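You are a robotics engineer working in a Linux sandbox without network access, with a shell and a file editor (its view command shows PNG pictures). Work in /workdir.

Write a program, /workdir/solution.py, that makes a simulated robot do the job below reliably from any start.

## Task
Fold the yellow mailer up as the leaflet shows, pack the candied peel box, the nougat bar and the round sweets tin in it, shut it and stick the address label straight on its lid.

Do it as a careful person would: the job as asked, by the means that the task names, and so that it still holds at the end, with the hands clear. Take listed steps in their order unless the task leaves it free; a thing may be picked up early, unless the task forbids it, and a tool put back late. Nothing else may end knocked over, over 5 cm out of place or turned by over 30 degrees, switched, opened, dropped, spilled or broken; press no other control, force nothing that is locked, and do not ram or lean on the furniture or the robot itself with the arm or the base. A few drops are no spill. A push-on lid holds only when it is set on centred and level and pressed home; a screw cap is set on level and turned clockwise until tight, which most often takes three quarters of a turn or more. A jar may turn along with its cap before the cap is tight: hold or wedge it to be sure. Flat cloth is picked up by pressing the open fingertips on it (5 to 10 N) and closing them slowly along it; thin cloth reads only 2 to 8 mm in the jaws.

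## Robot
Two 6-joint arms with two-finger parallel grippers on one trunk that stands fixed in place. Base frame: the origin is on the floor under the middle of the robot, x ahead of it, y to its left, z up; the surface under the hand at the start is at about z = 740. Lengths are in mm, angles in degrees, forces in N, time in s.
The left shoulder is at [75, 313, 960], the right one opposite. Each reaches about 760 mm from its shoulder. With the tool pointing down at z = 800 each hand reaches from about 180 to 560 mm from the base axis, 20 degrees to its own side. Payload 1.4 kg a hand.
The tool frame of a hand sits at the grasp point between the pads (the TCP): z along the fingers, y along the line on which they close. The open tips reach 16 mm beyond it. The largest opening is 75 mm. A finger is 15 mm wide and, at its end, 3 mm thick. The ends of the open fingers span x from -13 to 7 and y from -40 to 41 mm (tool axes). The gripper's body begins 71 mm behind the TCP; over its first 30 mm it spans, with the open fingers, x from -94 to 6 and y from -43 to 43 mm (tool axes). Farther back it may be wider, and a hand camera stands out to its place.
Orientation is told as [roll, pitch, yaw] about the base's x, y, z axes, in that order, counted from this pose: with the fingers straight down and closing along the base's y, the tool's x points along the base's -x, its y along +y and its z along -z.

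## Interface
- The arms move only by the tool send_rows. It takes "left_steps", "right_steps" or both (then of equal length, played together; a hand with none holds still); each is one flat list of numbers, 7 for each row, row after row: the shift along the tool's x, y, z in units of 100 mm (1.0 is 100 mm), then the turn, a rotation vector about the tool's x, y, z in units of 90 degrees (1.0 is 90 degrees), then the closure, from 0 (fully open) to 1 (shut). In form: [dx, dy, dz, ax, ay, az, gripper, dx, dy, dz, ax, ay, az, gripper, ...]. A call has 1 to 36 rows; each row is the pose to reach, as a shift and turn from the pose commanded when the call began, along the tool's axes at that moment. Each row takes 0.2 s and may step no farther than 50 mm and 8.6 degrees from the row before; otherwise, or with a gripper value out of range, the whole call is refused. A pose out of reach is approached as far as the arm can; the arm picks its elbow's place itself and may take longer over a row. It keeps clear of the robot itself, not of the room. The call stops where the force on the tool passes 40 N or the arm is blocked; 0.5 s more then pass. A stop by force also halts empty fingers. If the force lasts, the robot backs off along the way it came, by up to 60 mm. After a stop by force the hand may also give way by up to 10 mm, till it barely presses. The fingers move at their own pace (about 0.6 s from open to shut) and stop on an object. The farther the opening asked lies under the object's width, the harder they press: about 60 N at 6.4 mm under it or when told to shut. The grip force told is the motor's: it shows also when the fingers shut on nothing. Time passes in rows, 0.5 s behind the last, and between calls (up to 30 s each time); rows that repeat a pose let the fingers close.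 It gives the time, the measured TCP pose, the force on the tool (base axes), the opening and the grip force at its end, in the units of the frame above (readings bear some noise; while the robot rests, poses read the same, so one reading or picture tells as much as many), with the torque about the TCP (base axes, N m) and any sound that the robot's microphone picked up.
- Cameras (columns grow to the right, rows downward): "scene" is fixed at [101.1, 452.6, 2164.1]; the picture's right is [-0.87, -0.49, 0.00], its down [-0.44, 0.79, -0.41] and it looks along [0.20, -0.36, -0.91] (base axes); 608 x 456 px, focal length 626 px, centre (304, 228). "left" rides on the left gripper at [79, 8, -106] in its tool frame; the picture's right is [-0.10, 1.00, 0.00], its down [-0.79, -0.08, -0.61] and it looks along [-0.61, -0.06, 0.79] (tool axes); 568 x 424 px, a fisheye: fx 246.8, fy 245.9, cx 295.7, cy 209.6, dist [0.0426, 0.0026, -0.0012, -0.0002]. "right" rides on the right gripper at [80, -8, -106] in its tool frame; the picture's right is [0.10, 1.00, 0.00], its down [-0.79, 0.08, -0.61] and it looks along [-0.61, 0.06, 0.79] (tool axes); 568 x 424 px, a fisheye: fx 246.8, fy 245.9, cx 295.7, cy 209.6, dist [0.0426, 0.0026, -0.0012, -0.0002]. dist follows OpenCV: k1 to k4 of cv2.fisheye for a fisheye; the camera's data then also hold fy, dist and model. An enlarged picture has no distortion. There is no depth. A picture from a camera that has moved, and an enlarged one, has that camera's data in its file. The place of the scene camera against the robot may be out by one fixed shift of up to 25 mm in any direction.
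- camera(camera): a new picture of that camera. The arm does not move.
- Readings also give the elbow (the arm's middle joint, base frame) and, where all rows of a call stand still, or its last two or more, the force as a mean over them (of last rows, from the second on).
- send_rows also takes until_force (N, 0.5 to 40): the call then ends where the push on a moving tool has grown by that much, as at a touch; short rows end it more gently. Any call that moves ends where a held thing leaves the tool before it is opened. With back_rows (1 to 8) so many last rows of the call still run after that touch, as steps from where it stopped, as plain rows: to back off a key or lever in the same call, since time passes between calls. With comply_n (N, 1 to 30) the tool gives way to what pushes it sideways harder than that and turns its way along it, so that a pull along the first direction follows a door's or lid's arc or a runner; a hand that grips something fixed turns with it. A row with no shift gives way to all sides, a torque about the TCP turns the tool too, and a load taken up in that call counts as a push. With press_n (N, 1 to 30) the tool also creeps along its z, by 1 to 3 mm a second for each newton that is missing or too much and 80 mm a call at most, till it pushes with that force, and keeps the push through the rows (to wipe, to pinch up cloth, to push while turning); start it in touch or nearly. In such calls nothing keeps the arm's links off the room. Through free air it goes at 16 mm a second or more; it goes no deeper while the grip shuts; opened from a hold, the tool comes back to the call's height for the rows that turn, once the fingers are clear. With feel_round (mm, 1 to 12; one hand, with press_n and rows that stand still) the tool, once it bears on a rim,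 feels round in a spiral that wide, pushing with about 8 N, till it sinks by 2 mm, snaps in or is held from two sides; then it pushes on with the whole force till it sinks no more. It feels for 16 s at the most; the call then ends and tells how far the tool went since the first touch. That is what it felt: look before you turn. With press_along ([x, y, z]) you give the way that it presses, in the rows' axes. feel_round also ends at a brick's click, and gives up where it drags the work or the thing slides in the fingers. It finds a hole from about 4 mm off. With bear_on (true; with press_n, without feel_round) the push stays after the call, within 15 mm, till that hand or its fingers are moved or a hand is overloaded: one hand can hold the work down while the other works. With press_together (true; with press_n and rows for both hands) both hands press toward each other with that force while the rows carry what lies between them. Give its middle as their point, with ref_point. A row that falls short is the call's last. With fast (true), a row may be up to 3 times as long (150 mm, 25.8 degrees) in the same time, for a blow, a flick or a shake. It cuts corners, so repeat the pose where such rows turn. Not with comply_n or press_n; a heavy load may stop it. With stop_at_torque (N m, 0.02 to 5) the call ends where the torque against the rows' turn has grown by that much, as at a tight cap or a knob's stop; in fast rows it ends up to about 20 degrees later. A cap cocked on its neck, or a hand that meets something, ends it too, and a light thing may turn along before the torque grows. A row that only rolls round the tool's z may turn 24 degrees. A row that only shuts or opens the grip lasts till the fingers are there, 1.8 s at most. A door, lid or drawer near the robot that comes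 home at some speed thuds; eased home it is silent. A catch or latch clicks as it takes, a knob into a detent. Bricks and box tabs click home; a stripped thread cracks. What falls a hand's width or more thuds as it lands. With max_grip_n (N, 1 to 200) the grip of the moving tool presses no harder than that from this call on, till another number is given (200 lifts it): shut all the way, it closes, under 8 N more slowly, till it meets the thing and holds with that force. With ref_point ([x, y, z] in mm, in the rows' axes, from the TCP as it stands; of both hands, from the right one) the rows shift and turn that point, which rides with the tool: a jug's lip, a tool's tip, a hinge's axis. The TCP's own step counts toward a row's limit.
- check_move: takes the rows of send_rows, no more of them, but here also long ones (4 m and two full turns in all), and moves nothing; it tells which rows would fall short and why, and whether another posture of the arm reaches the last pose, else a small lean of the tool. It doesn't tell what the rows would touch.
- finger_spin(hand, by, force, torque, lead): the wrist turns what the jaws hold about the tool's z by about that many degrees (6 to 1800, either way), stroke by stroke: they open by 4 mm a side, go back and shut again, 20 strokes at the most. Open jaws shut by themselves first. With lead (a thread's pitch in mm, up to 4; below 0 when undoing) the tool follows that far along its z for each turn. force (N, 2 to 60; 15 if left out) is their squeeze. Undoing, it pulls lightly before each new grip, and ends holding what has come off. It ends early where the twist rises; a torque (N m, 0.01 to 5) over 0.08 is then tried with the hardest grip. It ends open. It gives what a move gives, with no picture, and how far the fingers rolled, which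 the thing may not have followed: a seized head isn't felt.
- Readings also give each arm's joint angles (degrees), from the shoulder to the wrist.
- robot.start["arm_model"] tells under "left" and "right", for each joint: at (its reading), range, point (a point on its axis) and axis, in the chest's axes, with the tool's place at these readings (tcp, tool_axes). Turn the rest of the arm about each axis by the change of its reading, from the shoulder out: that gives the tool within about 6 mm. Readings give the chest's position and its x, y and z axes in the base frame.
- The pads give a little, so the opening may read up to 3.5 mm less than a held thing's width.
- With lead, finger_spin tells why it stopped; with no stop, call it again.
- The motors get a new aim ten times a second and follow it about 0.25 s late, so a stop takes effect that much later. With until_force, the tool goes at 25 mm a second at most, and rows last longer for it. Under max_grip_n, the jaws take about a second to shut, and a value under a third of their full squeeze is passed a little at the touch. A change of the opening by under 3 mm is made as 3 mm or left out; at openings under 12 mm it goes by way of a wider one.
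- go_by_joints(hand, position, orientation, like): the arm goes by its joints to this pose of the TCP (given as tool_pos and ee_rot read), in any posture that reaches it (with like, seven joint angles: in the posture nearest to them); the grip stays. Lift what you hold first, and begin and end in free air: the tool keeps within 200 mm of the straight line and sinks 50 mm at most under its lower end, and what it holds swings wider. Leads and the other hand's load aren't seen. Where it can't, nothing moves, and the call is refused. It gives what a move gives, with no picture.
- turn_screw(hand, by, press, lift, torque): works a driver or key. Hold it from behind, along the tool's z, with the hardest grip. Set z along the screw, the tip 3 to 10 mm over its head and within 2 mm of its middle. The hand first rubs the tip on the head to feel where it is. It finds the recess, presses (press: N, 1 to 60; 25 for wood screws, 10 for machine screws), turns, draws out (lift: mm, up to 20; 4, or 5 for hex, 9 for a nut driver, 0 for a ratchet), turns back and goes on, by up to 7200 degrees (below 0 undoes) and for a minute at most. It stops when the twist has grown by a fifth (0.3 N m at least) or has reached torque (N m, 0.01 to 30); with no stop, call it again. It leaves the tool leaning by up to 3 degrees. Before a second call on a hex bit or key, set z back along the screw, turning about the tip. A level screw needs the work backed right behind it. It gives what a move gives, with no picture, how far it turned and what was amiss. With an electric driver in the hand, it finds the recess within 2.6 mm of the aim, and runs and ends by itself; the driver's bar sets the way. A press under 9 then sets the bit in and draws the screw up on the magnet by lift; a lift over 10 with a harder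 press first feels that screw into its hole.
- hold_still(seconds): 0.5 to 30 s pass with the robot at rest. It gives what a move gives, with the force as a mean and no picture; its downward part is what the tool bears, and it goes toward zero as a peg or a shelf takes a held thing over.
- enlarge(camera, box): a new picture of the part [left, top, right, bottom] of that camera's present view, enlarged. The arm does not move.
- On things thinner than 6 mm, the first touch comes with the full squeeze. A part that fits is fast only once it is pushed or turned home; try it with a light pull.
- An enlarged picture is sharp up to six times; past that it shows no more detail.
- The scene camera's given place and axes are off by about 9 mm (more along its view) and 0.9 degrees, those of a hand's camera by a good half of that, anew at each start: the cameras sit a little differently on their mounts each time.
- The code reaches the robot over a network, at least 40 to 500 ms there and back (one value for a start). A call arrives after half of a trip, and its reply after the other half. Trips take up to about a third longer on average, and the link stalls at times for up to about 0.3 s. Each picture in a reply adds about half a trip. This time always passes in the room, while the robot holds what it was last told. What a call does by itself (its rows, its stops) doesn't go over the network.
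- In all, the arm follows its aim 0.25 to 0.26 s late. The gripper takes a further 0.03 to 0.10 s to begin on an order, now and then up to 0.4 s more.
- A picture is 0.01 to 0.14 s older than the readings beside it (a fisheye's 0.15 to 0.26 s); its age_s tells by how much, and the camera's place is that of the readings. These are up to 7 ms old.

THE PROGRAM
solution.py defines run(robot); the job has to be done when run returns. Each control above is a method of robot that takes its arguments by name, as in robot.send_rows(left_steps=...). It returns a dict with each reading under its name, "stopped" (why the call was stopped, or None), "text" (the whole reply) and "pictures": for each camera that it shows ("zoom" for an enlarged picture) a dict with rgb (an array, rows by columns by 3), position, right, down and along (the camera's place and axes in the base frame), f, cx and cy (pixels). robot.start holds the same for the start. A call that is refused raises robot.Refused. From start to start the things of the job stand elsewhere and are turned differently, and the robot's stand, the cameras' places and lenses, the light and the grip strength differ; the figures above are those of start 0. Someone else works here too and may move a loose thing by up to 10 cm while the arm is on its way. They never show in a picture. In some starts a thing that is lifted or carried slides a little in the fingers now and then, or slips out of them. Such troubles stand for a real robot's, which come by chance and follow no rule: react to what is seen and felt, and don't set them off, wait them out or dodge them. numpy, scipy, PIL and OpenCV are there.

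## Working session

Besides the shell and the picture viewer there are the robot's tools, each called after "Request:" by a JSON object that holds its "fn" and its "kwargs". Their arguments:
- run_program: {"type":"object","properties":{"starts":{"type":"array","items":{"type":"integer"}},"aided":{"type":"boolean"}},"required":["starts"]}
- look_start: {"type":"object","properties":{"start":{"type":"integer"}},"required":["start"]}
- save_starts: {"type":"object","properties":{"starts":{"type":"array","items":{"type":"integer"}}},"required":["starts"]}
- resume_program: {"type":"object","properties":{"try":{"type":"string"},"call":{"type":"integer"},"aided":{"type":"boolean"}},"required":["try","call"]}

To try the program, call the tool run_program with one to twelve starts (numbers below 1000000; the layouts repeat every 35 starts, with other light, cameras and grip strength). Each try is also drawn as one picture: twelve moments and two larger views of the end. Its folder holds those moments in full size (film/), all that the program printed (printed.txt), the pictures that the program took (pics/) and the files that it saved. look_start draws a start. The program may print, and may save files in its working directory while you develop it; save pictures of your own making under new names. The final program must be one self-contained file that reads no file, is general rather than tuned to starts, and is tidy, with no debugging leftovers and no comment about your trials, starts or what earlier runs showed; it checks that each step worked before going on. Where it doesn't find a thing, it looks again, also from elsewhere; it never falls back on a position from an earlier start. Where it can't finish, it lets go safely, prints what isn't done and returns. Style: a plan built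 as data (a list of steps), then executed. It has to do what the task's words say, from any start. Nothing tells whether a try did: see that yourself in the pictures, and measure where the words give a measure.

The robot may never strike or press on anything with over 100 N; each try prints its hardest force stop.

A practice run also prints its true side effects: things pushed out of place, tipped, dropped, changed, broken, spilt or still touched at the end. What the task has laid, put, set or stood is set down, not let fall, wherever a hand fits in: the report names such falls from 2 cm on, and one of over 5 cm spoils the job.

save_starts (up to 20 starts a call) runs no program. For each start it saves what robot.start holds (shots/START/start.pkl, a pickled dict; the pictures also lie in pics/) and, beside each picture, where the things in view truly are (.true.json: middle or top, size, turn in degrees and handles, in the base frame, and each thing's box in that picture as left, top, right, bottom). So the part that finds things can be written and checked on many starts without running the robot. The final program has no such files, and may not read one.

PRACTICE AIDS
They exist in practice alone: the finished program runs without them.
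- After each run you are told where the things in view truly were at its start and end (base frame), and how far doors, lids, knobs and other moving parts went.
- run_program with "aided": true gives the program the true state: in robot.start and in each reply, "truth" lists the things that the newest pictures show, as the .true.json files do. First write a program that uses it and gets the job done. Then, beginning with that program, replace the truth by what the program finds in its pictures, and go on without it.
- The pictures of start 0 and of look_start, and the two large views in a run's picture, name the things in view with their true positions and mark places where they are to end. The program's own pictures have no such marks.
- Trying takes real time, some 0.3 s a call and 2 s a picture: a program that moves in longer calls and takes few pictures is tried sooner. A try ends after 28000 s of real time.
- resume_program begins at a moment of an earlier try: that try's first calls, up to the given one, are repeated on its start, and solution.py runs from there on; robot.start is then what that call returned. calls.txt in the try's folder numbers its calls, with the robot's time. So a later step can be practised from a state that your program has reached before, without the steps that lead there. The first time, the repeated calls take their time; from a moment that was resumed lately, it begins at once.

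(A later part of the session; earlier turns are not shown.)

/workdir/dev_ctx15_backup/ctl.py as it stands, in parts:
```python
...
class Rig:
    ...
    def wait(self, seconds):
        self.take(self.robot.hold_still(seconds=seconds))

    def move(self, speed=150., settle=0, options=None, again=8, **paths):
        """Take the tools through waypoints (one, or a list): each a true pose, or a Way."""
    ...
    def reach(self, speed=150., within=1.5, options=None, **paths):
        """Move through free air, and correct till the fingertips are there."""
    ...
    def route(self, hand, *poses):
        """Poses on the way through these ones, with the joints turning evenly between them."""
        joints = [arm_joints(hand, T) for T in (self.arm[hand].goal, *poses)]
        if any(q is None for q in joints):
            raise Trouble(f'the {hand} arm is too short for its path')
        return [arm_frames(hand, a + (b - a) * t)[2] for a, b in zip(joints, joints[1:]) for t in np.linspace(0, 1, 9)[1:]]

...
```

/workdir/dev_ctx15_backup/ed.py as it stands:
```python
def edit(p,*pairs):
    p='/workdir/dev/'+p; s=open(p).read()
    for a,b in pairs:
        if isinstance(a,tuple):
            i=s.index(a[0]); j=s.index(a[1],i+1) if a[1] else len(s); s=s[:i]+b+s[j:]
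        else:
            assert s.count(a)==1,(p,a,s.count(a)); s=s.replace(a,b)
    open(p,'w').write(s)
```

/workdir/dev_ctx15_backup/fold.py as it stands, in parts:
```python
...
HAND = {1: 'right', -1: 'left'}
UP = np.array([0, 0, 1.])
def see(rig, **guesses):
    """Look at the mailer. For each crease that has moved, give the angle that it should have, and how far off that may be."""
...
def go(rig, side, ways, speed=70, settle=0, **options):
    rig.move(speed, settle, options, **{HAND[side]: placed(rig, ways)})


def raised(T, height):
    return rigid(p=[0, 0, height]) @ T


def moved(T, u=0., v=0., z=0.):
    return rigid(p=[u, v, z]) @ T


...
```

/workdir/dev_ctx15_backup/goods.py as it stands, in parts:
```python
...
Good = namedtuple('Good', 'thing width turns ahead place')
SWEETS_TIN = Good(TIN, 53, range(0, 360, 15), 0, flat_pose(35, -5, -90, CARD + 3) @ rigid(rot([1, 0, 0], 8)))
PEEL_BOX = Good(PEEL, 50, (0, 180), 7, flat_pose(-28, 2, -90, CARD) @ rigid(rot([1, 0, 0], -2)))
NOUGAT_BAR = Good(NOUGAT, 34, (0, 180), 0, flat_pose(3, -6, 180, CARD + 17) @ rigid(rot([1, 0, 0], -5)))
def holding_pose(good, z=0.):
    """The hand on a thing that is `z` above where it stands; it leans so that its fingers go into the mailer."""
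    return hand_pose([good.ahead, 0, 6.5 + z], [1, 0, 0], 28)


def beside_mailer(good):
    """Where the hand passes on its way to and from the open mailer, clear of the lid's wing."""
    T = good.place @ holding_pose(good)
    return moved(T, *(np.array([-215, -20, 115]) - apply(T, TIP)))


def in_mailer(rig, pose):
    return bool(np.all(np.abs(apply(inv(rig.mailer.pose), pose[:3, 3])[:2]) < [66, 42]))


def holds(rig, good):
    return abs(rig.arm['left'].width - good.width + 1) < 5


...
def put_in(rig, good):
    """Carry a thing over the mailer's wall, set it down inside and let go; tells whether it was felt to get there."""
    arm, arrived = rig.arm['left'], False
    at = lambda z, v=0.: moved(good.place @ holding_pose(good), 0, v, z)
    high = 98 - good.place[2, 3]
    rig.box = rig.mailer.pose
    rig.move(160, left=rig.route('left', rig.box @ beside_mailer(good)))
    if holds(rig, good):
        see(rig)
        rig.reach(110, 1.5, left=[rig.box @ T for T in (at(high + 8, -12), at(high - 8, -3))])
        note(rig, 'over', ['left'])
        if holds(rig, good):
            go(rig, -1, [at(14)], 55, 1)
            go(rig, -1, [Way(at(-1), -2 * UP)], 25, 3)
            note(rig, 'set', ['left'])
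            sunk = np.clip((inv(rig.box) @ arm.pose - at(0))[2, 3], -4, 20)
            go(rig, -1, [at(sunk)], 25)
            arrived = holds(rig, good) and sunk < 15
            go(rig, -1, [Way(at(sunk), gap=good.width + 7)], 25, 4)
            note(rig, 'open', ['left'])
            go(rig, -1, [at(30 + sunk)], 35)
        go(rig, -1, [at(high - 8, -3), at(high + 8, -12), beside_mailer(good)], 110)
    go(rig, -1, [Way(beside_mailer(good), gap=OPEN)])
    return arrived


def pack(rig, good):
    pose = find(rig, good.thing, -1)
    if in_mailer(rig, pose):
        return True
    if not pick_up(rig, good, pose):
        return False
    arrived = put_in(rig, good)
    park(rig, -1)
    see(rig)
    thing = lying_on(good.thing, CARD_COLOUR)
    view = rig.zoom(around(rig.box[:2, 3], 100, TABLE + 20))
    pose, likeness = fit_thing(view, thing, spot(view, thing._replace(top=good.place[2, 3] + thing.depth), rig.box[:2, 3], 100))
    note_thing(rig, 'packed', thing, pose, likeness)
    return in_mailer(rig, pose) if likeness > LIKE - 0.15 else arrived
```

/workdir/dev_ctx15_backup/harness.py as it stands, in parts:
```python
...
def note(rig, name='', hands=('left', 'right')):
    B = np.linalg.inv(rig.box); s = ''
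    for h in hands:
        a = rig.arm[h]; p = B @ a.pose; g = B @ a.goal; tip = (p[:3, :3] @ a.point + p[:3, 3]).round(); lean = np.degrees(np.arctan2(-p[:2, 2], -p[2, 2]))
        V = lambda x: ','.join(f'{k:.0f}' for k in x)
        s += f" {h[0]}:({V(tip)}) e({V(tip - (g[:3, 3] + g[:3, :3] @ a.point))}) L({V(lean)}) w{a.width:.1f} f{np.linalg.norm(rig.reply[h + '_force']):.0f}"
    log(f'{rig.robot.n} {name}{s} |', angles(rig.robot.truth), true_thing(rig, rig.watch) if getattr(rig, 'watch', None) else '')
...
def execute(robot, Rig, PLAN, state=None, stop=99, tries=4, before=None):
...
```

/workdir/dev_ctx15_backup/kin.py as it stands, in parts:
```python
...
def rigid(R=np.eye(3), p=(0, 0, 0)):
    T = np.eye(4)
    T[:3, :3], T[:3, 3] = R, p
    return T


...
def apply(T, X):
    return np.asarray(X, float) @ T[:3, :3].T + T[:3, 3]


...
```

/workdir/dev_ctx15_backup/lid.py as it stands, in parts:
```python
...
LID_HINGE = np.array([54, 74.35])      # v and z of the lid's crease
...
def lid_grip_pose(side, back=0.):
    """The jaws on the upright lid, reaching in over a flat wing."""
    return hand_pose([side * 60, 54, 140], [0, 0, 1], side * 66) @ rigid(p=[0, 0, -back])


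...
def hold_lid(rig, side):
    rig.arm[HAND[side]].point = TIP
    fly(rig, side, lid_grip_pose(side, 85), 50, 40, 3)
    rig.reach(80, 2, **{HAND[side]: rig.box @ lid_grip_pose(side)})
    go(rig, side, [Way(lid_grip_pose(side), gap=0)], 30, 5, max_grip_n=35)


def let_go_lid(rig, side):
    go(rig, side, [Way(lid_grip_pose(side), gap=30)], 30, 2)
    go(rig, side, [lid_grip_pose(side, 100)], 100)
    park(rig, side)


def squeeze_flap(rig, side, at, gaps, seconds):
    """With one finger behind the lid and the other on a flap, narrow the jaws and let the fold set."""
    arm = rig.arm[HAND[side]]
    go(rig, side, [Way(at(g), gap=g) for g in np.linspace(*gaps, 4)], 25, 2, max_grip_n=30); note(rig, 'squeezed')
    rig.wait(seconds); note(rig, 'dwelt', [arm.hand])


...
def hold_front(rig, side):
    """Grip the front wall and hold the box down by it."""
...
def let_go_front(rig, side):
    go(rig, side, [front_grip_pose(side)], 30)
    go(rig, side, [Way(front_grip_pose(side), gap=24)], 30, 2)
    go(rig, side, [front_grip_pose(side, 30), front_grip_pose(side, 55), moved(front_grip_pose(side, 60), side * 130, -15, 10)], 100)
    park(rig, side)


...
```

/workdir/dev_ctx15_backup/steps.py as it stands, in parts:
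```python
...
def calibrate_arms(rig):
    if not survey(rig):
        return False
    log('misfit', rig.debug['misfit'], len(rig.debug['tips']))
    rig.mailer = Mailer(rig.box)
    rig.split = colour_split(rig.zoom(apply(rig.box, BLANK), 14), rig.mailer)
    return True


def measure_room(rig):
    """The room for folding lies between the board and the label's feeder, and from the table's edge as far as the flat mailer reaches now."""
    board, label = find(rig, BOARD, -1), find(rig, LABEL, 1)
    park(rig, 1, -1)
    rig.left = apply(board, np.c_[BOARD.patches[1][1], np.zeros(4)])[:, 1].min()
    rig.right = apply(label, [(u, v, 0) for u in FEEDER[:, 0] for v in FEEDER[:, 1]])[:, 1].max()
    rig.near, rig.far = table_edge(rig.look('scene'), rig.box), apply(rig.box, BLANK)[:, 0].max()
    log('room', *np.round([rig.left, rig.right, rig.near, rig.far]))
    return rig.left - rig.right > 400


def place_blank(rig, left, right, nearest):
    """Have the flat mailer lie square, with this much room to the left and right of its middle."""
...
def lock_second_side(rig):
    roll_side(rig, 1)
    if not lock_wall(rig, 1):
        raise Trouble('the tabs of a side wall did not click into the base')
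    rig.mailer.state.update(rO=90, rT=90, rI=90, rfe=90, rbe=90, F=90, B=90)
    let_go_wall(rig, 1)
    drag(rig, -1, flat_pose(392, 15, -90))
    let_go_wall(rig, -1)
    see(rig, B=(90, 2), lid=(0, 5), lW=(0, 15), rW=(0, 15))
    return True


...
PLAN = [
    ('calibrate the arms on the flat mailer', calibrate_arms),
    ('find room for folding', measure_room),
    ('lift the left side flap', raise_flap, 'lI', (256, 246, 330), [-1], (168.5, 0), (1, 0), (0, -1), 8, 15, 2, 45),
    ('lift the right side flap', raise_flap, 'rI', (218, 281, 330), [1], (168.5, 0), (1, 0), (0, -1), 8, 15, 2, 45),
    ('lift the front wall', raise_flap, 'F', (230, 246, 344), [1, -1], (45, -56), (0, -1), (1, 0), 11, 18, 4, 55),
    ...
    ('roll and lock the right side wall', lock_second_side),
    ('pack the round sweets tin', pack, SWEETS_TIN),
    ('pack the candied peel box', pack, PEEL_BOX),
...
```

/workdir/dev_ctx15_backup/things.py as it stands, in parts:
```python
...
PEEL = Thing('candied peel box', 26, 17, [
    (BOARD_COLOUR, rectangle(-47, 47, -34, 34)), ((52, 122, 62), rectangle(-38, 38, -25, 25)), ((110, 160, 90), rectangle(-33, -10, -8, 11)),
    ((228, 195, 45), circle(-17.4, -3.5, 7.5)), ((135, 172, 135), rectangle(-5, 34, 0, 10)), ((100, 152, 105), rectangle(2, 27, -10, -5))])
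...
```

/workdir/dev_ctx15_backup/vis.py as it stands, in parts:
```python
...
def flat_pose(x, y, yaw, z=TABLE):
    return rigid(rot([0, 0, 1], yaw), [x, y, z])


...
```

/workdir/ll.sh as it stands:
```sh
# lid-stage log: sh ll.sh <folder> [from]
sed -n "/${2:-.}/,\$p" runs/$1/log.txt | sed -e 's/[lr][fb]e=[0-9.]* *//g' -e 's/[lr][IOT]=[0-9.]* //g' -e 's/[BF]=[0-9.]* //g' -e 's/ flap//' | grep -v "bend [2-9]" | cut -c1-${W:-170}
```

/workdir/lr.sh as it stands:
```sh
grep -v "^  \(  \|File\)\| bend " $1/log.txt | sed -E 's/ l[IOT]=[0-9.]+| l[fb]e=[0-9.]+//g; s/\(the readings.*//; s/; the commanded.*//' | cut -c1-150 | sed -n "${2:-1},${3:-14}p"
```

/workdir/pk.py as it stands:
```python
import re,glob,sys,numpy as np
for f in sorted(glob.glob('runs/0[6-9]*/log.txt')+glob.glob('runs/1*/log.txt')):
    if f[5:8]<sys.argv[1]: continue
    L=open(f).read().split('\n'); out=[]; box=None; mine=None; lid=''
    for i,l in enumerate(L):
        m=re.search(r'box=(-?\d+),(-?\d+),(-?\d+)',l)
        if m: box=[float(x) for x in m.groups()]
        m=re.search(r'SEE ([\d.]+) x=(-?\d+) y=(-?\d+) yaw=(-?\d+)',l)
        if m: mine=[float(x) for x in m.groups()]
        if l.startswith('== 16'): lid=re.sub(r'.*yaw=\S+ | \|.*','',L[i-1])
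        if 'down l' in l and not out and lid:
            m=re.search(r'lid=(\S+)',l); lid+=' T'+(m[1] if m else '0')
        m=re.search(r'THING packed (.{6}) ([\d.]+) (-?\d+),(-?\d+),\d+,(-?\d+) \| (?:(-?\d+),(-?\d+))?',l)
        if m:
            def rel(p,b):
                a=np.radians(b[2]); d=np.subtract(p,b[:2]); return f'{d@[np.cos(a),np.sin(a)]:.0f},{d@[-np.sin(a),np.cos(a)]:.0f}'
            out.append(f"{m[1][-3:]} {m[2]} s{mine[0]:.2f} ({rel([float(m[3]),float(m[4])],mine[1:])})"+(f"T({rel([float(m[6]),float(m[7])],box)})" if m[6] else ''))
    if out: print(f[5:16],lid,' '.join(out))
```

```bash
cd /workdir; python3 - <<'E'
import sys; sys.path.insert(0,'dev')
from ed import edit
edit('goods.py',
("Good(PEEL, 50, (0, 180), 7, flat_pose(-28, 2, -90, CARD)","Good(PEEL, 50, (0, 180), 12, flat_pose(-28, 10, -90, CARD)"),
(("def beside_mailer","def in_mailer"),'''def carrying_poses(good):
    """Where the hand passes on its way into the open mailer: clear of the lid's wing, over the side wall, and over the thing's place."""
    T = good.place @ holding_pose(good)
    tip = apply(T, TIP)
    return [moved(T, *(at - tip)) for at in ((-215, -20, 115), (tip[0], -17, 112), (tip[0], -8, 96))]


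'''),
(("    at = lambda z, v=0.: moved(good.place","def pack"),'''    at = lambda z: raised(good.place @ holding_pose(good), z)
    beside, *over = carrying_poses(good)
    rig.box = rig.mailer.pose
    rig.move(160, left=rig.route('left', rig.box @ beside))
    if holds(rig, good):
        see(rig)
        rig.reach(110, 1.5, left=[rig.box @ T for T in over])
        note(rig, 'over', ['left'])
        if holds(rig, good):
            go(rig, -1, [at(14)], 55, 1)
            go(rig, -1, [Way(at(-1), -2 * UP)], 25, 3)
            note(rig, 'set', ['left'])
            sunk = np.clip((inv(rig.box) @ arm.pose - at(0))[2, 3], -4, 20)
            go(rig, -1, [at(sunk)], 25)
            arrived = holds(rig, good) and sunk < 15
            go(rig, -1, [Way(at(sunk), gap=good.width + 7)], 25, 4)
            note(rig, 'open', ['left'])
            go(rig, -1, [at(30 + sunk)], 35)
        go(rig, -1, [*over[::-1], beside], 110)
    go(rig, -1, [Way(beside, gap=OPEN)])
    return arrived


'''))
edit('lid.py',
("def let_go_lid",'''def bend_lid_back(rig, side, angle):
    hinge = rigid(p=[0, *LID_HINGE])
    go(rig, side, [Way(hinge @ rigid(rot([1, 0, 0], -angle)) @ inv(hinge) @ lid_grip_pose(side), (0, 2, 0))], 30)
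    rig.wait(12); note(rig, 'bent back')
    go(rig, side, [lid_grip_pose(side)], 30)


def let_go_lid'''),
("""    arm = rig.arm[HAND[side]]
    go(rig, side, [Way(at(g), gap=g)""","""    go(rig, side, [Way(at(g), gap=g)"""),
("note(rig, 'dwelt', [arm.hand])","note(rig, 'dwelt', [HAND[side]])"))
edit('steps.py',
("""    see(rig, B=(90, 2), lid=(0, 5), lW=(0, 15), rW=(0, 15))
    return True
""",'''    return True


def set_lid_upright(rig):
    """A lid that leans over the tray would be in the way of the hand that packs."""
    lean = see(rig, lid=(4, 10), lW=(0, 15), rW=(0, 15))['lid']
    if lean < 1:
        return True
    hold_front(rig, 1)
    hold_lid(rig, -1)
    bend_lid_back(rig, -1, lean + 4)
    let_go_lid(rig, -1)
    let_go_front(rig, 1)
    return see(rig, lid=(0, 10))['lid'] < 3
'''),
("    ('pack the round sweets tin'","    ('set the lid upright', set_lid_upright),\n    ('pack the round sweets tin'"))
E
seq 0 3 | xargs -P 8 -n 1 python3 dev/dryall.py 16 21 | cut -c1-120
cat > solution.py <<'E'
import sys; sys.path.insert(0,'/workdir/dev')
from steps import *
from harness import execute
def before(rig): rig.mailer.state.update(B=90)
def run(robot):
    execute(robot,Rig,PLAN,state=('079_start49',318),before=before)
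E
```

```text
2 558 324s 
0 609 326s 
3 578 326s 
1 568 328s 
```

Request:
{"fn": "resume_program", "kwargs": {"try": "079_start49", "call": 318, "aided": true}}

```text
start 49: the program ran to its end; ended at 1164 s after 281 calls; force stops 0; side effects: none; picture: runs/080_start49/film.png
truly, at the start (base frame, mm): yellow mailer middle [435.0, -54.0, 741.0], turned -87.0 degrees; candied peel box middle [536.0, 330.0, 757.0], turned -19.0 degrees; yellow mailer inside top [439.0, -54.0, 743.0], turned -87.0 degrees; nougat bar middle [556.0, 408.0, 757.0], turned -12.0 degrees; round sweets tin middle [516.0, 253.0, 757.0], turned -15.0 degrees; address label middle [438.0, -421.0, 815.0], turned -90.0 degrees; label feeder middle [481.0, -421.0, 777.0], turned -90.0 degrees; yellow mailer right inner wall middle [446.0, -258.0, 741.0], turned to 0.0 degrees (shut 90.0, open 0.0); yellow mailer right wall top middle [444.0, -219.0, 741.0], turned to 0.0 degrees (shut 90.0, open 0.0); yellow mailer right front ear middle [352.0, -168.0, 741.0], turned to -0.0 degrees (shut 90.0, open 0.0); yellow mailer right outer wall middle [442.0, -179.0, 741.0], turned to -0.0 degrees (shut 90.0, open 0.0); order board middle [536.0, 330.0, 744.0], turned -15.0 degrees; yellow mailer right back ear middle [530.0, -158.0, 741.0], turned to 0.0 degrees (shut 90.0, open 0.0); blue t-shirt middle [741.0, -400.0, 776.0], its own corners (two of the hem, then the upper outer ends) [[662.0, -405.0, 745.0], [734.0, -397.0, 745.0], [790.0, -499.0, 745.0], [686.0, -323.0, 745.0]], the middle of its top edge [825.0, -423.0, 749.0], 20% lying open; t-shirt basket middle [738.0, -410.0, 775.0], turned -90.0 degrees
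truly, at the end (base frame, mm): yellow mailer middle [402.0, 16.0, 741.0], turned -87.0 degrees; nougat bar middle [397.0, 12.0, 768.0], turned -88.0 degrees; address label middle [407.0, -5.0, 814.0], turned -88.0 degrees; label feeder middle [481.0, -421.0, 777.0], turned -90.0 degrees; order board middle [536.0, 330.0, 744.0], turned -15.0 degrees; yellow mailer left wall top middle [398.0, 101.0, 815.0], turned to 84.8 degrees (shut 90.0, open 0.0); yellow mailer left front ear middle [368.0, 99.0, 777.0], turned to 89.5 degrees (shut 90.0, open 0.0); yellow mailer left outer wall middle [398.0, 104.0, 778.0], turned to 89.6 degrees (shut 90.0, open 0.0); yellow mailer left inner wall middle [399.0, 97.0, 779.0], turned to 94.6 degrees (shut 90.0, open 0.0); yellow mailer left lid wing middle [401.0, 91.0, 785.0], turned to 92.3 degrees (shut 90.0, open 0.0)
truly, parts that move: yellow mailer right inner wall turns from 90 (shut) to 0 (open) degrees: 0 at the start, 0 to 132.2 on the way, 90.5 at the end; yellow mailer right wall top turns from 90 (shut) to 0 (open) degrees: 0 at the start, 0 to 90.2 on the way, 88.9 at the end; yellow mailer right front ear turns from 90 (shut) to 0 (open) degrees: -0 at the start, -0 to 92.5 on the way, 89.6 at the end; yellow mailer right outer wall turns from 90 (shut) to 0 (open) degrees: -0 at the start, -0 to 90.4 on the way, 89.6 at the end; yellow mailer right back ear turns from 90 (shut) to 0 (open) degrees: 0 at the start, 0 to 93.7 on the way, 89.5 at the end; yellow mailer left outer wall turns from 90 (shut) to 0 (open) degrees: 90.3 at the start, 89.6 to 90.3 on the way, 89.6 at the end; yellow mailer left inner wall turns from 90 (shut) to 0 (open) degrees: 94.4 at the start, 93.7 to 94.6 on the way, 94.6 at the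 end; yellow mailer left front ear turns from 90 (shut) to 0 (open) degrees: 90 at the start, 89.5 to 90 on the way, 89.5 at the end
all done
```

```bash
cd /workdir; sh lr.sh runs/080_start49 1 8; python3 pk.py 080; grep -n "FAILED\|leant\|^lid \| over \|stuck" runs/080_start49/log.txt | sed 's/ [lr][IOT]=[0-9.]*//g; s/ [lr][fb]e=[0-9]*//g' | cut -c1-150; cat dev/kin.py dev/vis.py; sed -n 40,130p dev/things.py
```

```text
319 SEE 0.95 x=392 y=20 yaw=-93 lid=6 lW=-8 rW=17 | box=397,24,-92,t0
332 bent back l:(-60,65,140) e(-0,-1,1) L(-66,8) w2.4 f3 r:(17,-55,34) e(-1,-1,-2) L(25,0) w2.2 f10 | F=90 box=396,23,-92,t1 lid=-6.5 rI=90 rO=90 rT=8
341 SEE 0.93 x=394 y=22 yaw=-92 lid=-1 | box=399,27,-92,t0
== 17 set the lid upright call 341 t=715.6 box=399,27,-92,t0
344 THING find scene ts tin 0.95 512,245,766,-16 | 516,253,749-766,y-15,t0
348 THING hover ts tin 0.93 518,252,760,-17 | 516,253,749-766,y-15,t0
353 THING hover ts tin 0.88 519,250,761,-17 | 516,253,749-766,y-15,t0
354 down l:(6,-1,7) e(6,-1,5) L(26,0) w74.9 f11 | B=90 F=90 box=399,27,-92,t0 516,253,749-766,y-15,t0
080_start49  tin 0.79 s0.86 (34,-12)T(34,-13) box 0.75 s0.84 (-27,2)T(-27,1) bar 0.57 s0.88 (1,-7)T(4,-4)
11:363 over l:(36,-7,98) e(2,1,2) L(-8,-28) w52.1 f2 | B=90 F=90 box=399,27,-92,t0 386,-11,827-853,y-15,t8
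23:396 over l:(-27,-8,96) e(1,0,-0) L(2,-28) w49.4 f3 | B=90 F=90 box=397,24,-90,t0 396,50,828-847,y0,t2
35:428 over l:(2,-7,97) e(-1,1,1) L(-28,-5) w33.2 f3 | B=90 F=90 box=397,24,-90,t0 389,26,830-851,y-90,t6
36:   !429 send_rows None ['the left forearm leant on something, up to 5 N']
37:   !430 send_rows None ['the left forearm leant on something, up to 8 N']
93:lid 0.76 90 -0.8 -0.0 -0.4
98:lid 0.76 92 -0.8 0.8 -0.4
111:lid 0.72 88 -0.8 -0.0 -0.4
112:577 THING stuck [ 0.5  4.1 -0.7  0.   0.  -0.2]  label 0.82 404,-10,815,-88 | 407,-5,812-816,y-88,t3
118:lid 0.75 92 -0.8 0.8 -0.4
119:599 THING stuck [ 1.3  3.5 -0.7  0.   0.  -0.4]  label 0.82 404,-9,815,-88 | 407,-5,812-816,y-88,t3
import numpy as np, cv2
from scipy.spatial.transform import Rotation as Rot
from scipy.optimize import least_squares

DOWN = np.diag([-1., 1., -1.])
SIDE = {'left': -1, 'right': 1}
LIMITS = np.array([[-148, 173], [-88, 118], [2, 175], [-88, 88], [2, 178], [-118, 118]], float)


def rot(axis, degrees):
    axis = np.asarray(axis, float)
    return Rot.from_rotvec(axis / np.linalg.norm(axis) * degrees, degrees=True).as_matrix()


def rpy2R(rpy):
    return Rot.from_euler('xyz', rpy, degrees=True).as_matrix() @ DOWN


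def R2rpy(R):
    return Rot.from_matrix(R @ DOWN).as_euler('xyz', degrees=True)


def rigid(R=np.eye(3), p=(0, 0, 0)):
    T = np.eye(4)
    T[:3, :3], T[:3, 3] = R, p
    return T


def twist(x):
    """Rigid motion from a shift (mm) and a rotation vector (degrees)."""
    return rigid(Rot.from_rotvec(np.radians(x[3:6])).as_matrix(), x[:3])


def untwist(T):
    return np.r_[T[:3, 3], Rot.from_matrix(T[:3, :3]).as_rotvec(degrees=True)]


def apply(T, X):
    return np.asarray(X, float) @ T[:3, :3].T + T[:3, 3]


inv = np.linalg.inv


def arm_frames(hand, q):
    """Points and axes of the six joints, and the tool's pose, in the base frame."""
    s = SIDE[hand]
    points = np.array([[60, 0, 0], [80, 0, 0], [80, 0, 264], [20, 0, 509], [20, 0, 583], [20, 0, 583.]]) + [0, -300 * s, 960]
    axes = np.array([[0, 0, s], [0, 1, 0], [0, 1, 0], [0, 1, 0], [s, 0, 0], [0, 1, 0.]])
    T, P, A = np.eye(4), [], []
    for p, a, angle in zip(points, axes, np.radians(q)):
        P.append(apply(T, p))
        A.append(T[:3, :3] @ a)
        R = cv2.Rodrigues(a * angle)[0]
        T = T @ rigid(R, p - R @ p)
    tool = rigid(np.array([[1, 0, 0], [0, 0, s], [0, -s, 0.]]), [64, -133.7 * s, 1543])
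    return np.array(P), np.array(A), T @ tool


def arm_joints(hand, T):
    """Joint angles of the elbow-up posture for a tool pose, or None where the arm is too short."""
    s = SIDE[hand]
    wrist = apply(T, [-44, 0, -166.3]) - [60, -300 * s, 960]
    heading = np.arctan2(wrist[1], wrist[0])
    out, across = np.array([np.cos(heading), np.sin(heading), 0]), np.array([-np.sin(heading), np.cos(heading), 0])
    z = T[:3, 2]
    pitch = np.arctan2(z @ out, z[2])
    if pitch < -0.5:
        pitch += 2 * np.pi
    q5 = np.arccos(np.clip(s * (z @ across), -1, 1))
    r, h = wrist @ out - 20 - 74 * np.sin(pitch), wrist[2] - 74 * np.cos(pitch)
    upper, fore, crank = 264., np.hypot(245, 60), np.arctan2(60, 245)
    c = (r * r + h * h - upper ** 2 - fore ** 2) / (2 * upper * fore)
    if abs(c) > 1:
        return None
    bend = np.arccos(c)
    q2 = np.arctan2(r, h) - np.arctan2(fore * np.sin(bend), upper + fore * np.cos(bend))
    q3 = bend + crank
    q = np.degrees([s * heading, q2, q3, pitch - q2 - q3, q5, 0])
    R = arm_frames(hand, q)[2][:3, :3].T @ T[:3, :3]
    q[5] = s * np.degrees(np.arctan2(R[1, 0], R[0, 0]))
    return q


def joint_margin(hand, T):
    q = arm_joints(hand, T)
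    return -99. if q is None else float(np.min(np.minimum(q - LIMITS[:, 0], LIMITS[:, 1] - q)))
from kin import *

CARD = 2.7          # thickness of the card


class View:
    """A picture with its camera; `pose` takes camera axes (right, down, along) to the base frame."""

    def __init__(self, picture):
        self.rgb = picture['rgb']
        R = Rot.from_matrix(np.array([picture['right'], picture['down'], picture['along']]).T).as_matrix()
        self.told = rigid(R, picture['position'])
        self.pose = self.told.copy()
        self.f = np.array([picture['f'], picture.get('fy', picture['f'])])
        self.centre = np.array([picture['cx'], picture['cy']]) - 0.5
        self.dist = picture.get('dist')
        smooth = cv2.GaussianBlur(self.rgb.astype(np.float32), (0, 0), 0.7)
        r, g, b = smooth[..., 0], smooth[..., 1], smooth[..., 2]
        self.bright = np.maximum(r, g)
        self.yellow = (g - b) / (r + g + b + 30) * 3

    def project(self, X, pose=None):
        pose = self.pose if pose is None else pose
        c = (np.asarray(X, float) - pose[:3, 3]) @ pose[:3, :3]
        if self.dist is None:
            return c[..., :2] / c[..., 2:] * self.f + self.centre
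        r = np.hypot(c[..., 0], c[..., 1]) + 1e-9
        t = np.minimum(np.arctan2(r, c[..., 2]), 1.6)
        k = self.dist
        d = t * (1 + t ** 2 * (k[0] + t ** 2 * (k[1] + t ** 2 * (k[2] + t ** 2 * k[3]))))
        return c[..., :2] * (d / r)[..., None] * self.f + self.centre

    def sample(self, image, px, outside=0):
        px = np.asarray(px, np.float32)
        flat = px.reshape(px.shape[0], -1, 2)
        out = cv2.remap(image, flat[..., 0], flat[..., 1], cv2.INTER_LINEAR, borderValue=outside)
        return out.reshape(px.shape[:-1] + image.shape[2:])


HALF = [(0, -115.5), (7.5, -118.5), (11, -126.3), (84.9, -126.3), (84.9, -124.5), (109.5, -122.5), (134.4, -108.5), (134.4, -60.5),
        (130.5, -56.5), (86, -56.5), (86, -54.5), (93, -54.8), (161.3, -54.8), (161.3, -51), (237.9, -48), (237.9, 48), (161.3, 51),
        (161.3, 54.8), (93, 54.8), (86, 54.5), (86, 56.5), (130.5, 56.5), (134.4, 60.5), (134.4, 108.5), (109.5, 122.8), (84.9, 124.5), (84.9, 126.8),
        (76.6, 126.8), (76.6, 129), (88, 130.5), (99, 135), (110, 142), (125, 156), (140, 173), (140, 201.5), (76.6, 223.5), (76.6, 229.6),
        (71.8, 229.6), (71.8, 274), (70, 284), (65.5, 290.5), (58, 294.8), (49, 296), (0, 296)]
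OUTLINE = np.array(HALF + [(-u, v) for u, v in HALF[-2:0:-1]])
BLANK = np.c_[OUTLINE, np.zeros(len(OUTLINE))]


def edge_samples(polygon, step=5., shortest=10.):
    """Points along a counter-clockwise polygon's longer sides, with their outward normals."""
    points, normals, ids = [], [], []
    for i, (a, b) in enumerate(zip(polygon, np.roll(polygon, -1, 0))):
        length = np.linalg.norm(b - a)
        if length >= shortest:
            d = (b - a) / length
            for t in np.linspace(3, length - 3, int(length / step)):
                points.append(a + t * d)
                normals.append([d[1], -d[0]])
                ids.append(i)
    return np.array(points), np.array(normals), np.array(ids)


def blank_samples():
    p, n, ids = edge_samples(OUTLINE)
    slit = (np.abs(np.abs(p[:, 1]) - 55.5) < 3) & (np.abs(p[:, 0]) < 138)
    tab = (np.abs(p[:, 0]) > 237) & (np.abs(np.abs(p[:, 1]) - 28) < 13)
    keep = ~slit & ~tab
    return np.c_[p[keep], np.full(keep.sum(), CARD)], np.c_[n[keep], np.zeros(keep.sum())], ids[keep]


def find_edges(view, pose, X, N, reach):
    """Where yellow ends near each model point: pixels, image normals and which were found."""
    px = view.project(X, pose)
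    along = view.project(X + np.cross([0, 0, 1.], N), pose) - px
    n = np.c_[along[:, 1], -along[:, 0]]
    n /= np.linalg.norm(n, axis=1, keepdims=True) + 1e-9
    n *= np.sign(np.sum(n * (view.project(X + N, pose) - px), 1, keepdims=True))
    ts = np.arange(-reach - 3, reach + 3.01, 0.5)
    line = px[:, None] + ts[None, :, None] * n[:, None]
    y, v = view.sample(view.yellow, line), view.sample(view.bright, line)
    drop = (y[:, 4:-8] - y[:, 8:-4]) * (np.minimum(v[:, :-12], v[:, 12:]) > 0.45 * v[:, :-12].clip(90))
    k = np.argmax(drop, 1).clip(1, drop.shape[1] - 2)
    i = np.arange(len(k))
    a, b, c = drop[i, k - 1], drop[i, k], drop[i, k + 1]
    t = ts[k + 6] + 0.5 * np.clip((a - c) / (2 * np.minimum(a - 2 * b + c, -1e-6)), -1, 1)
    return px + t[:, None] * n, n, (b > 0.1) & (b >= np.maximum(a, c))


def fit_camera(view, T, reaches=(20, 10, 5, 3, 2)):
    """Camera pose that lays the flat blank at T over its picture."""
    X, N, _ = blank_samples()
    X, N = apply(T, X), N @ T[:3, :3].T
    pose = view.pose
    for reach in reaches:
        px, n, ok = find_edges(view, pose, X, N, reach)
        def errors(x):
            return np.r_[np.sum((view.project(X[ok], pose @ twist(x)) - px[ok]) * n[ok], 1), x * 0.003]
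        fit = least_squares(errors, np.zeros(6), loss='cauchy', f_scale=reach / 5, x_scale=[1, 1, 1, .2, .2, .2])
        pose = pose @ twist(fit.x)
    return pose, fit.fun[:-6], ok


TABLE = 740.


def flat_pose(x, y, yaw, z=TABLE):
    return rigid(rot([0, 0, 1], yaw), [x, y, z])


def top_view(view, image, T, half, step):
    """The picture as seen from straight above on the plane z = 0 of T; rows run along v, columns along u."""
    uu, vv = np.meshgrid(np.arange(-half[0], half[0] + 1e-6, step), np.arange(-half[1], half[1] + 1e-6, step))
    return view.sample(image, view.project(apply(T, np.stack([uu, vv, 0 * uu], -1))))


def find_blank(view):
    """Pose of the flat blank by its outline, and how well it matches (0 to 1)."""
    step, half, size = 5., 650, 330
    field = top_view(view, view.yellow * (view.bright > 60), flat_pose(400, 0, 0, TABLE + CARD), (half, half), step)
    field = np.clip(field, np.percentile(field[field > 0], 60), None).astype(np.float32)
    best = (-1, None)
    for yaw in range(0, 360, 3):
        shape = np.zeros((int(2 * size / step) + 1,) * 2, np.float32)
        corners = (OUTLINE @ rot([0, 0, 1], yaw)[:2, :2].T + size) / step
        cv2.fillPoly(shape, [np.round(corners * 16).astype(np.int32)], 1, shift=4)
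        rim = cv2.dilate(shape, np.ones((11, 11))) - shape
        score = cv2.matchTemplate(field, shape / shape.sum() - rim / rim.sum(), cv2.TM_CCORR)
        _, top, _, (i, j) = cv2.minMaxLoc(score)
        if top > best[0]:
            best = (top, flat_pose(400 - half + size + i * step, -half + size + j * step, yaw))
    return best[1], best[0]


def fingertips(view, tool, width):
    """The two fingertips in a hand camera's picture: model points (tool axes) and their pixels."""
    tips = np.array([[6, s * (width / 2 + 1), 16] for s in (-1, 1)])
    guess = view.project(apply(tool, tips))
    up = np.array([guess[1, 1] - guess[0, 1], guess[0, 0] - guess[1, 0]])
    up /= np.linalg.norm(up)
    dark = (view.bright < 0.42 * np.percentile(view.bright, 75)).astype(np.uint8)
    core = cv2.morphologyEx(dark, cv2.MORPH_OPEN, np.ones((7, 7)))
    count, labels = cv2.connectedComponents(core)
    found = []
    for tip, px in zip(tips, guess):
        i, j = np.round(view.project(apply(tool, tip + [-8, 0, -22]))).astype(int)
        near = labels[max(j - 40, 0):j + 40, max(i - 60, 0):i + 60]
        if not near.any():
            return None
        finger = (labels == np.bincount(near[near > 0]).argmax()).astype(np.uint8)
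        pts = np.argwhere(cv2.dilate(finger, np.ones((5, 5))) & dark)[:, ::-1].astype(float)
        height = pts @ up
        end = pts[height > height.max() - 3].mean(0)
        found.append(end + up * (height.max() - end @ up))
    found = np.array(found)
    return (tips, found) if np.abs(found - guess).max() < 70 else None
def portrait(thing, step, turn=0., eye=(0, 0, 1)):
    """The thing's top as a picture, and which of its pixels count: not those in which an eye over there sees its sides."""
    size = int(max(np.linalg.norm(outline, axis=1).max() for _, outline in thing.patches) / step) + 1
    outline = thing.patches[1][1]
    sides = cv2.convexHull(np.vstack([outline, outline + thing.depth * np.array(eye[:2]) / eye[2]]).astype(np.float32))[:, 0]
    picture, counts = np.full((6 * size + 3, 6 * size + 3, 3), thing.patches[0][0], np.float32), np.zeros((6 * size + 3,) * 2, np.float32)
    for k, (colour, patch) in enumerate([thing.patches[0], (thing.patches[1][0], sides), *thing.patches[1:]]):
        corners = [np.round((patch @ rot([0, 0, 1], turn)[:2, :2].T * 3 / step + 3 * size + 1) * 16).astype(np.int32)]
        cv2.fillPoly(counts, corners, float(bool(colour) and k != 1), shift=4)
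        cv2.fillPoly(picture, corners, colour or thing.patches[1][0], shift=4)
    picture, counts = (cv2.resize(x, None, fx=1 / 3, fy=1 / 3, interpolation=cv2.INTER_AREA) for x in (picture, counts))
    return tones(cv2.GaussianBlur(picture, (0, 0), 0.7)), counts


def spot(view, thing, middle, half, turns=range(0, 360, 6), step=3.):
    """Where round `middle` the picture looks most like the thing."""
    plane = flat_pose(*middle, 0, TABLE + thing.top)
    field, best = tones(top_view(view, blurred(view, plane[:3, 3], 0.5 * step), plane, (half, half), step)), (-np.inf,)
    for turn in turns:
        model, counts = portrait(thing, step, turn, (view.pose[:3, 3] - plane[:3, 3]) @ rot([0, 0, 1], turn))
        counts /= counts.sum()
        model -= np.tensordot(counts, model, 2)
        shared = sum(cv2.filter2D(field[..., c], -1, counts * model[..., c]) for c in range(3))
        spread = cv2.filter2D(np.sum(field ** 2, 2), -1, counts) - np.sum(cv2.filter2D(field, -1, counts) ** 2, 2)
        _, score, _, at = cv2.minMaxLoc(2 * shared / (spread + np.sum(counts[..., None] * model ** 2)))
        best = max(best, (score, *(np.array(at) * step - half), turn))
    return plane @ flat_pose(*best[1:], 0)


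def blurred(view, at, width):
    return cv2.GaussianBlur(view.rgb.astype(np.float32), (0, 0), max(width * view.f[0] / np.linalg.norm(at - view.pose[:3, 3]), 0.4))


def fit_thing(view, thing, pose, rise=0.):
    """Lay the thing's portrait on the picture, starting from this pose; its height may change by about `rise`.
    Gives the pose of its top and the likeness, which is 1 at best."""
    for step in (3., 1.2):
        model, counts = portrait(thing, step, 0, apply(inv(pose), view.pose[:3, 3]))
        points = np.c_[(np.argwhere(counts > 0.5)[:, ::-1] - len(counts) // 2) * step, np.zeros(np.sum(counts > 0.5))][None]
        model, field = model[counts > 0.5] - model[counts > 0.5].mean(0), tones(blurred(view, pose[:3, 3], 0.6 * step))

        def placed(x):
            return pose @ twist([10 * x[0], 10 * x[1], rise * x[2], 0, 0, 10 * x[3]])

        def colours(x):
            seen = view.sample(field, view.project(apply(placed(x), points)))[0]
            return seen - seen.mean(0)
        x = np.zeros(4)
        for _ in range(7):
            seen = colours(x)
            slopes = np.array([np.ravel(colours(x + d) - colours(x - d)) / 0.2 for d in 0.1 * np.eye(4)] + [np.ravel(model * c) for c in np.eye(3)])
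            x -= np.clip(np.linalg.solve(slopes @ slopes.T + 1e-3 * len(seen) * np.diag([1, 1, 1, 1, 1e-3, 1e-3, 1e-3]) / 20, slopes @ seen.ravel())[:4], -0.4, 0.4)
        pose, seen = placed(x), colours(x)
    return pose, 2 * np.sum(seen * model) / (np.sum(seen ** 2) + np.sum(model ** 2))


def fit_outline(view, image, T, outline, spread, reaches=(8, 4, 2)):
    """Move a flat outline from pose T onto the edges of a patch that is bright in `image`; `spread` tells how far each of the
    six ways may go. Gives the pose and the share of the outline that was met."""
    p, n, _ = edge_samples(outline, 2.5, 0.)
    X, N, spread, x = np.c_[p, 0 * p[:, 0]], np.c_[n, 0 * n[:, 0]], np.array(spread, float), np.zeros(6)
    for reach in reaches:
        pose, ts = T @ twist(x * spread), np.arange(-reach - 1.5, reach + 1.51, 0.25)
        values = view.sample(image, view.project(apply(pose, X[:, None] + ts[None, :, None] * N[:, None])))
        drop = values[:, 3:-9] - values[:, 9:-3]
        k = np.argmax(drop, 1).clip(1, drop.shape[1] - 2)
        a, b, c = (drop[np.arange(len(k)), k + i] for i in (-1, 0, 1))
        t = ts[k + 6] + 0.125 * np.clip((a - c) / np.minimum(a - 2 * b + c, -1e-6), -2, 2)
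        ok = (b > 0.35 * np.percentile(b, 80)) & (b >= np.maximum(a, c))
        edge = view.project(apply(pose, X + t[:, None] * N))[ok]
        along = (view.project(apply(pose, X + np.cross([0, 0, 1], N))) - view.project(apply(pose, X)))[ok]
        across = along[:, ::-1] * [1, -1] / np.sum(along ** 2, 1, keepdims=True)
        fit = least_squares(lambda x: np.r_[np.sum((view.project(apply(T @ twist(x * spread), X[ok])) - edge) * across, 1), x * 0.5],
                            x, loss='cauchy', f_scale=reach / 4, max_nfev=8)
        x = fit.x
    return T @ twist(x * spread), np.sum(np.abs(fit.fun[:-6]) < 0.8) / len(X)


def whiteness(view, at):
    """How white each pixel is, with print of a few millimetres painted over."""
    size = int(2.5 * view.f[0] / np.linalg.norm(at - view.pose[:3, 3])) * 2 + 3
    white = cv2.GaussianBlur(view.rgb.astype(np.float32), (0, 0), 0.7).min(2)
    return cv2.morphologyEx(white, cv2.MORPH_CLOSE, cv2.getStructuringElement(cv2.MORPH_ELLIPSE, (size, size)))
```

```bash
cd /workdir; for f in runs/07[1-9]*/log.txt runs/08*/log.txt; do awk -v f=$f '/^== /{s=$2} /leant|blocked/{ if(!(s in seen)){seen[s]=1; sub(/.*None /,""); print substr(f,6,12), s+1, substr($0,1,110)} }' $f; done; sed -n 34,41p runs/080_start49/log.txt | sed 's/ [lr][IOT]=[0-9.]*//g; s/ [lr][fb]e=[0-9]*//g' | cut -c1-150; sed -n 1,30p dev/plan.py
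```

```text
071_start14/ 15 ['the left forearm leant on something, up to 6 N']
072_start3/l 19 ['the left forearm leant on something, up to 5 N']
073_start35/ 19 ['the left forearm leant on something, up to 5 N']
073_start49/ 9    !168 send_rows stopped in row 5 (right hand): the arm was blocked (forearm on something outside); the comma
073_start54/ 1    !18 send_rows stopped in row 1 (left hand): the arm was blocked (hand on the robot's body); the commanded p
076_start49/ 1     self.move(min(speed, 100) / 2 if blocked else speed, settle, options, 0 if blocked else again - 1, **rest)
079_start49/ 19 ['the left forearm leant on something, up to 5 N']
080_start49/ 20 ['the left forearm leant on something, up to 5 N']
426 SEE 0.84 x=392 y=20 yaw=-91 | F=90 box=397,24,-90,t0
428 over l:(2,-7,97) e(-1,1,1) L(-28,-5) w33.2 f3 | B=90 F=90 box=397,24,-90,t0 389,26,830-851,y-90,t6
   !429 send_rows None ['the left forearm leant on something, up to 5 N']
   !430 send_rows None ['the left forearm leant on something, up to 8 N']
430 set l:(8,-1,25) e(5,6,-0) L(-29,-6) w33.9 f4 | B=90 F=90 box=397,24,-90,t0 395,20,760-779,y-90,t3
432 open l:(7,-3,25) e(4,4,0) L(-29,-6) w40.7 f3 | B=90 F=90 box=397,24,-90,t0 395,21,760-777,y-90,t0
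437 SEE 0.88 x=395 y=21 yaw=-88 | box=397,25,-90,t0
438 THING packed at bar 0.57 388,20,777,-91 | 393,21,760-777,y-90,t0
"""Dev only: articulated mailer, clearances of hand poses (given in the mailer's frame), drawings."""
from geo import *
import pickle
np.set_printoptions(suppress=True,precision=1,linewidth=200)
def panels(a):
    """a: dict of hinge angles -> {name: (T, polygon)}; polygon in flat coordinates, T takes flat (u,v,z) to the folded frame."""
    def hinge(p,axis,ang):
        R=rot(axis,ang); p=np.array([*p,1.5]); return rigid(R,p-R@p)
    g=lambda k:a.get(k,0); out={}
    rect=lambda u0,u1,v0,v1:np.array([(u0,v0),(u1,v0),(u1,v1),(u0,v1)],float)
    out['base']=(np.eye(4),rect(-88.3,88.3,-54,54))
    F=hinge((0,-54),(-1,0,0),g('F')); Bk=hinge((0,54),(1,0,0),g('B')); L=Bk@hinge((0,127),(1,0,0),g('lid'))
    out['F']=(F,rect(-84.9,84.9,-126.3,-54)); out['B']=(Bk,rect(-84.9,84.9,54,126.8)); out['lid']=(L,rect(-76.6,76.6,127,229.6))
    out['tuck']=(L@hinge((0,229.6),(1,0,0),g('tuck')),np.array([(-71.8,229.6),(71.8,229.6),(71.8,274),(65.5,290.5),(49,296),(-49,296),(-65.5,290.5),(-71.8,274)]))
    ear=np.array([(84.9,56.5),(130.5,56.5),(134.4,60.5),(134.4,108.5),(109.5,122.8),(84.9,124.5)])
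    wing=np.array([(76.6,129),(88,130.5),(99,135),(110,142),(125,156),(140,173),(140,201.5),(76.6,223.5)])
    for s,n in ((1,'r'),(-1,'l')):
        ax=(0,-s,0); m=np.array([s,1])
        out[n+'fe']=(F@hinge((s*84.9,0),ax,g(n+'fe')),ear*[s,-1]); out[n+'be']=(Bk@hinge((s*84.9,0),ax,g(n+'be')),ear*m)
        out[n+'W']=(L@hinge((s*76.6,0),ax,g(n+'W')),wing*m)
        O=hinge((s*88.3,0),ax,g(n+'O')); T=O@hinge((s*161.3,0),ax,g(n+'T')); I=T@hinge((s*168.2,0),ax,g(n+'I'))
        out[n+'O']=(O,rect(88.3,161.3,-54.8,54.8)*m); out[n+'T']=(T,rect(161.3,168.2,-51,51)*m); out[n+'I']=(I,np.array([(168.2,-51),(238,-48),(238,48),(168.2,51)])*m)
    return out
def panel_dist(T,poly,X):
    """distance of points to a panel (3 thick)"""
    Y=apply(inv(T),X); P=Y[:,:2]; d=np.full(len(P),1e9); sg=[]
    for a,b in zip(poly,np.roll(poly,-1,0)):
        e=b-a; t=np.clip((P-a)@e/(e@e),0,1); d=np.minimum(d,np.linalg.norm(P-a-t[:,None]*e,axis=1)); sg.append(e[0]*(P-a)[:,1]-e[1]*(P-a)[:,0])
    sg=np.array(sg); d[(sg>=0).all(0)|(sg<=0).all(0)]=0
    return np.hypot(d,np.abs(Y[:,2]-1.5))-1.5
```

```bash
cd /workdir; for f in runs/073*/log.txt; do grep -B1 "passed its limit" $f | sed 's/ [lr][IOT]=[0-9.]*//g; s/ [lr][fb]e=[0-9]*//g; s/(the readings.*//' | cut -c1-190 | grep -v '^--' | sed "s/^/${f:14:2} /"; done; python3 -c "import black" ; python3 -c "import yapf"; python3 -c "import pyflakes"; python3 dev/build.py; awk '{n=length($0); if(n>120)a++; if(n>130)b++; if(n>140)c++} END{print a,b,c}' final.py
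```

```text
40 155 top 45 l:(-48,-57,15) e(-3,-1,12) L(1,45) w64.6 f23 | F=46 box=348,43,-92,t0 
40    !156 send_rows stopped in row 1 (left hand): the force on the tool passed its limit at 40 N 
51 106 top 40 r:(51,-58,8) e(6,-2,5) L(-3,40) w65.9 f23 | F=41 box=344,0,-90,t0 
51    !107 send_rows stopped in row 1 (right hand): the force on the tool passed its limit at 40 N 
54    !17 send_rows stopped in row 13 (left hand): the force on the tool passed its limit at 49 N 
54 94 top 40 r:(52,-59,8) e(7,-3,5) L(-3,40) w65.4 f22 | F=41 box=353,19,-89,t0 
54    !95 send_rows stopped in row 1 (right hand): the force on the tool passed its limit at 40 N 
lines 2093 long 10 twice set()
unused ['R2rpy', 'joint_margin', 'R2rpy', 'joint_margin']
 idle fingertips {'px', 'count'}
 idle survey {'score'}
 idle stick_label {'cost'}
unknown set()
123 61 28Traceback (most recent call last):
  File "<string>", line 1, in <module>
    import black
ModuleNotFoundError: No module named 'black'
Traceback (most recent call last):
  File "<string>", line 1, in <module>
    import yapf
ModuleNotFoundError: No module named 'yapf'
Traceback (most recent call last):
  File "<string>", line 1, in <module>
    import pyflakes
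ModuleNotFoundError: No module named 'pyflakes'
```

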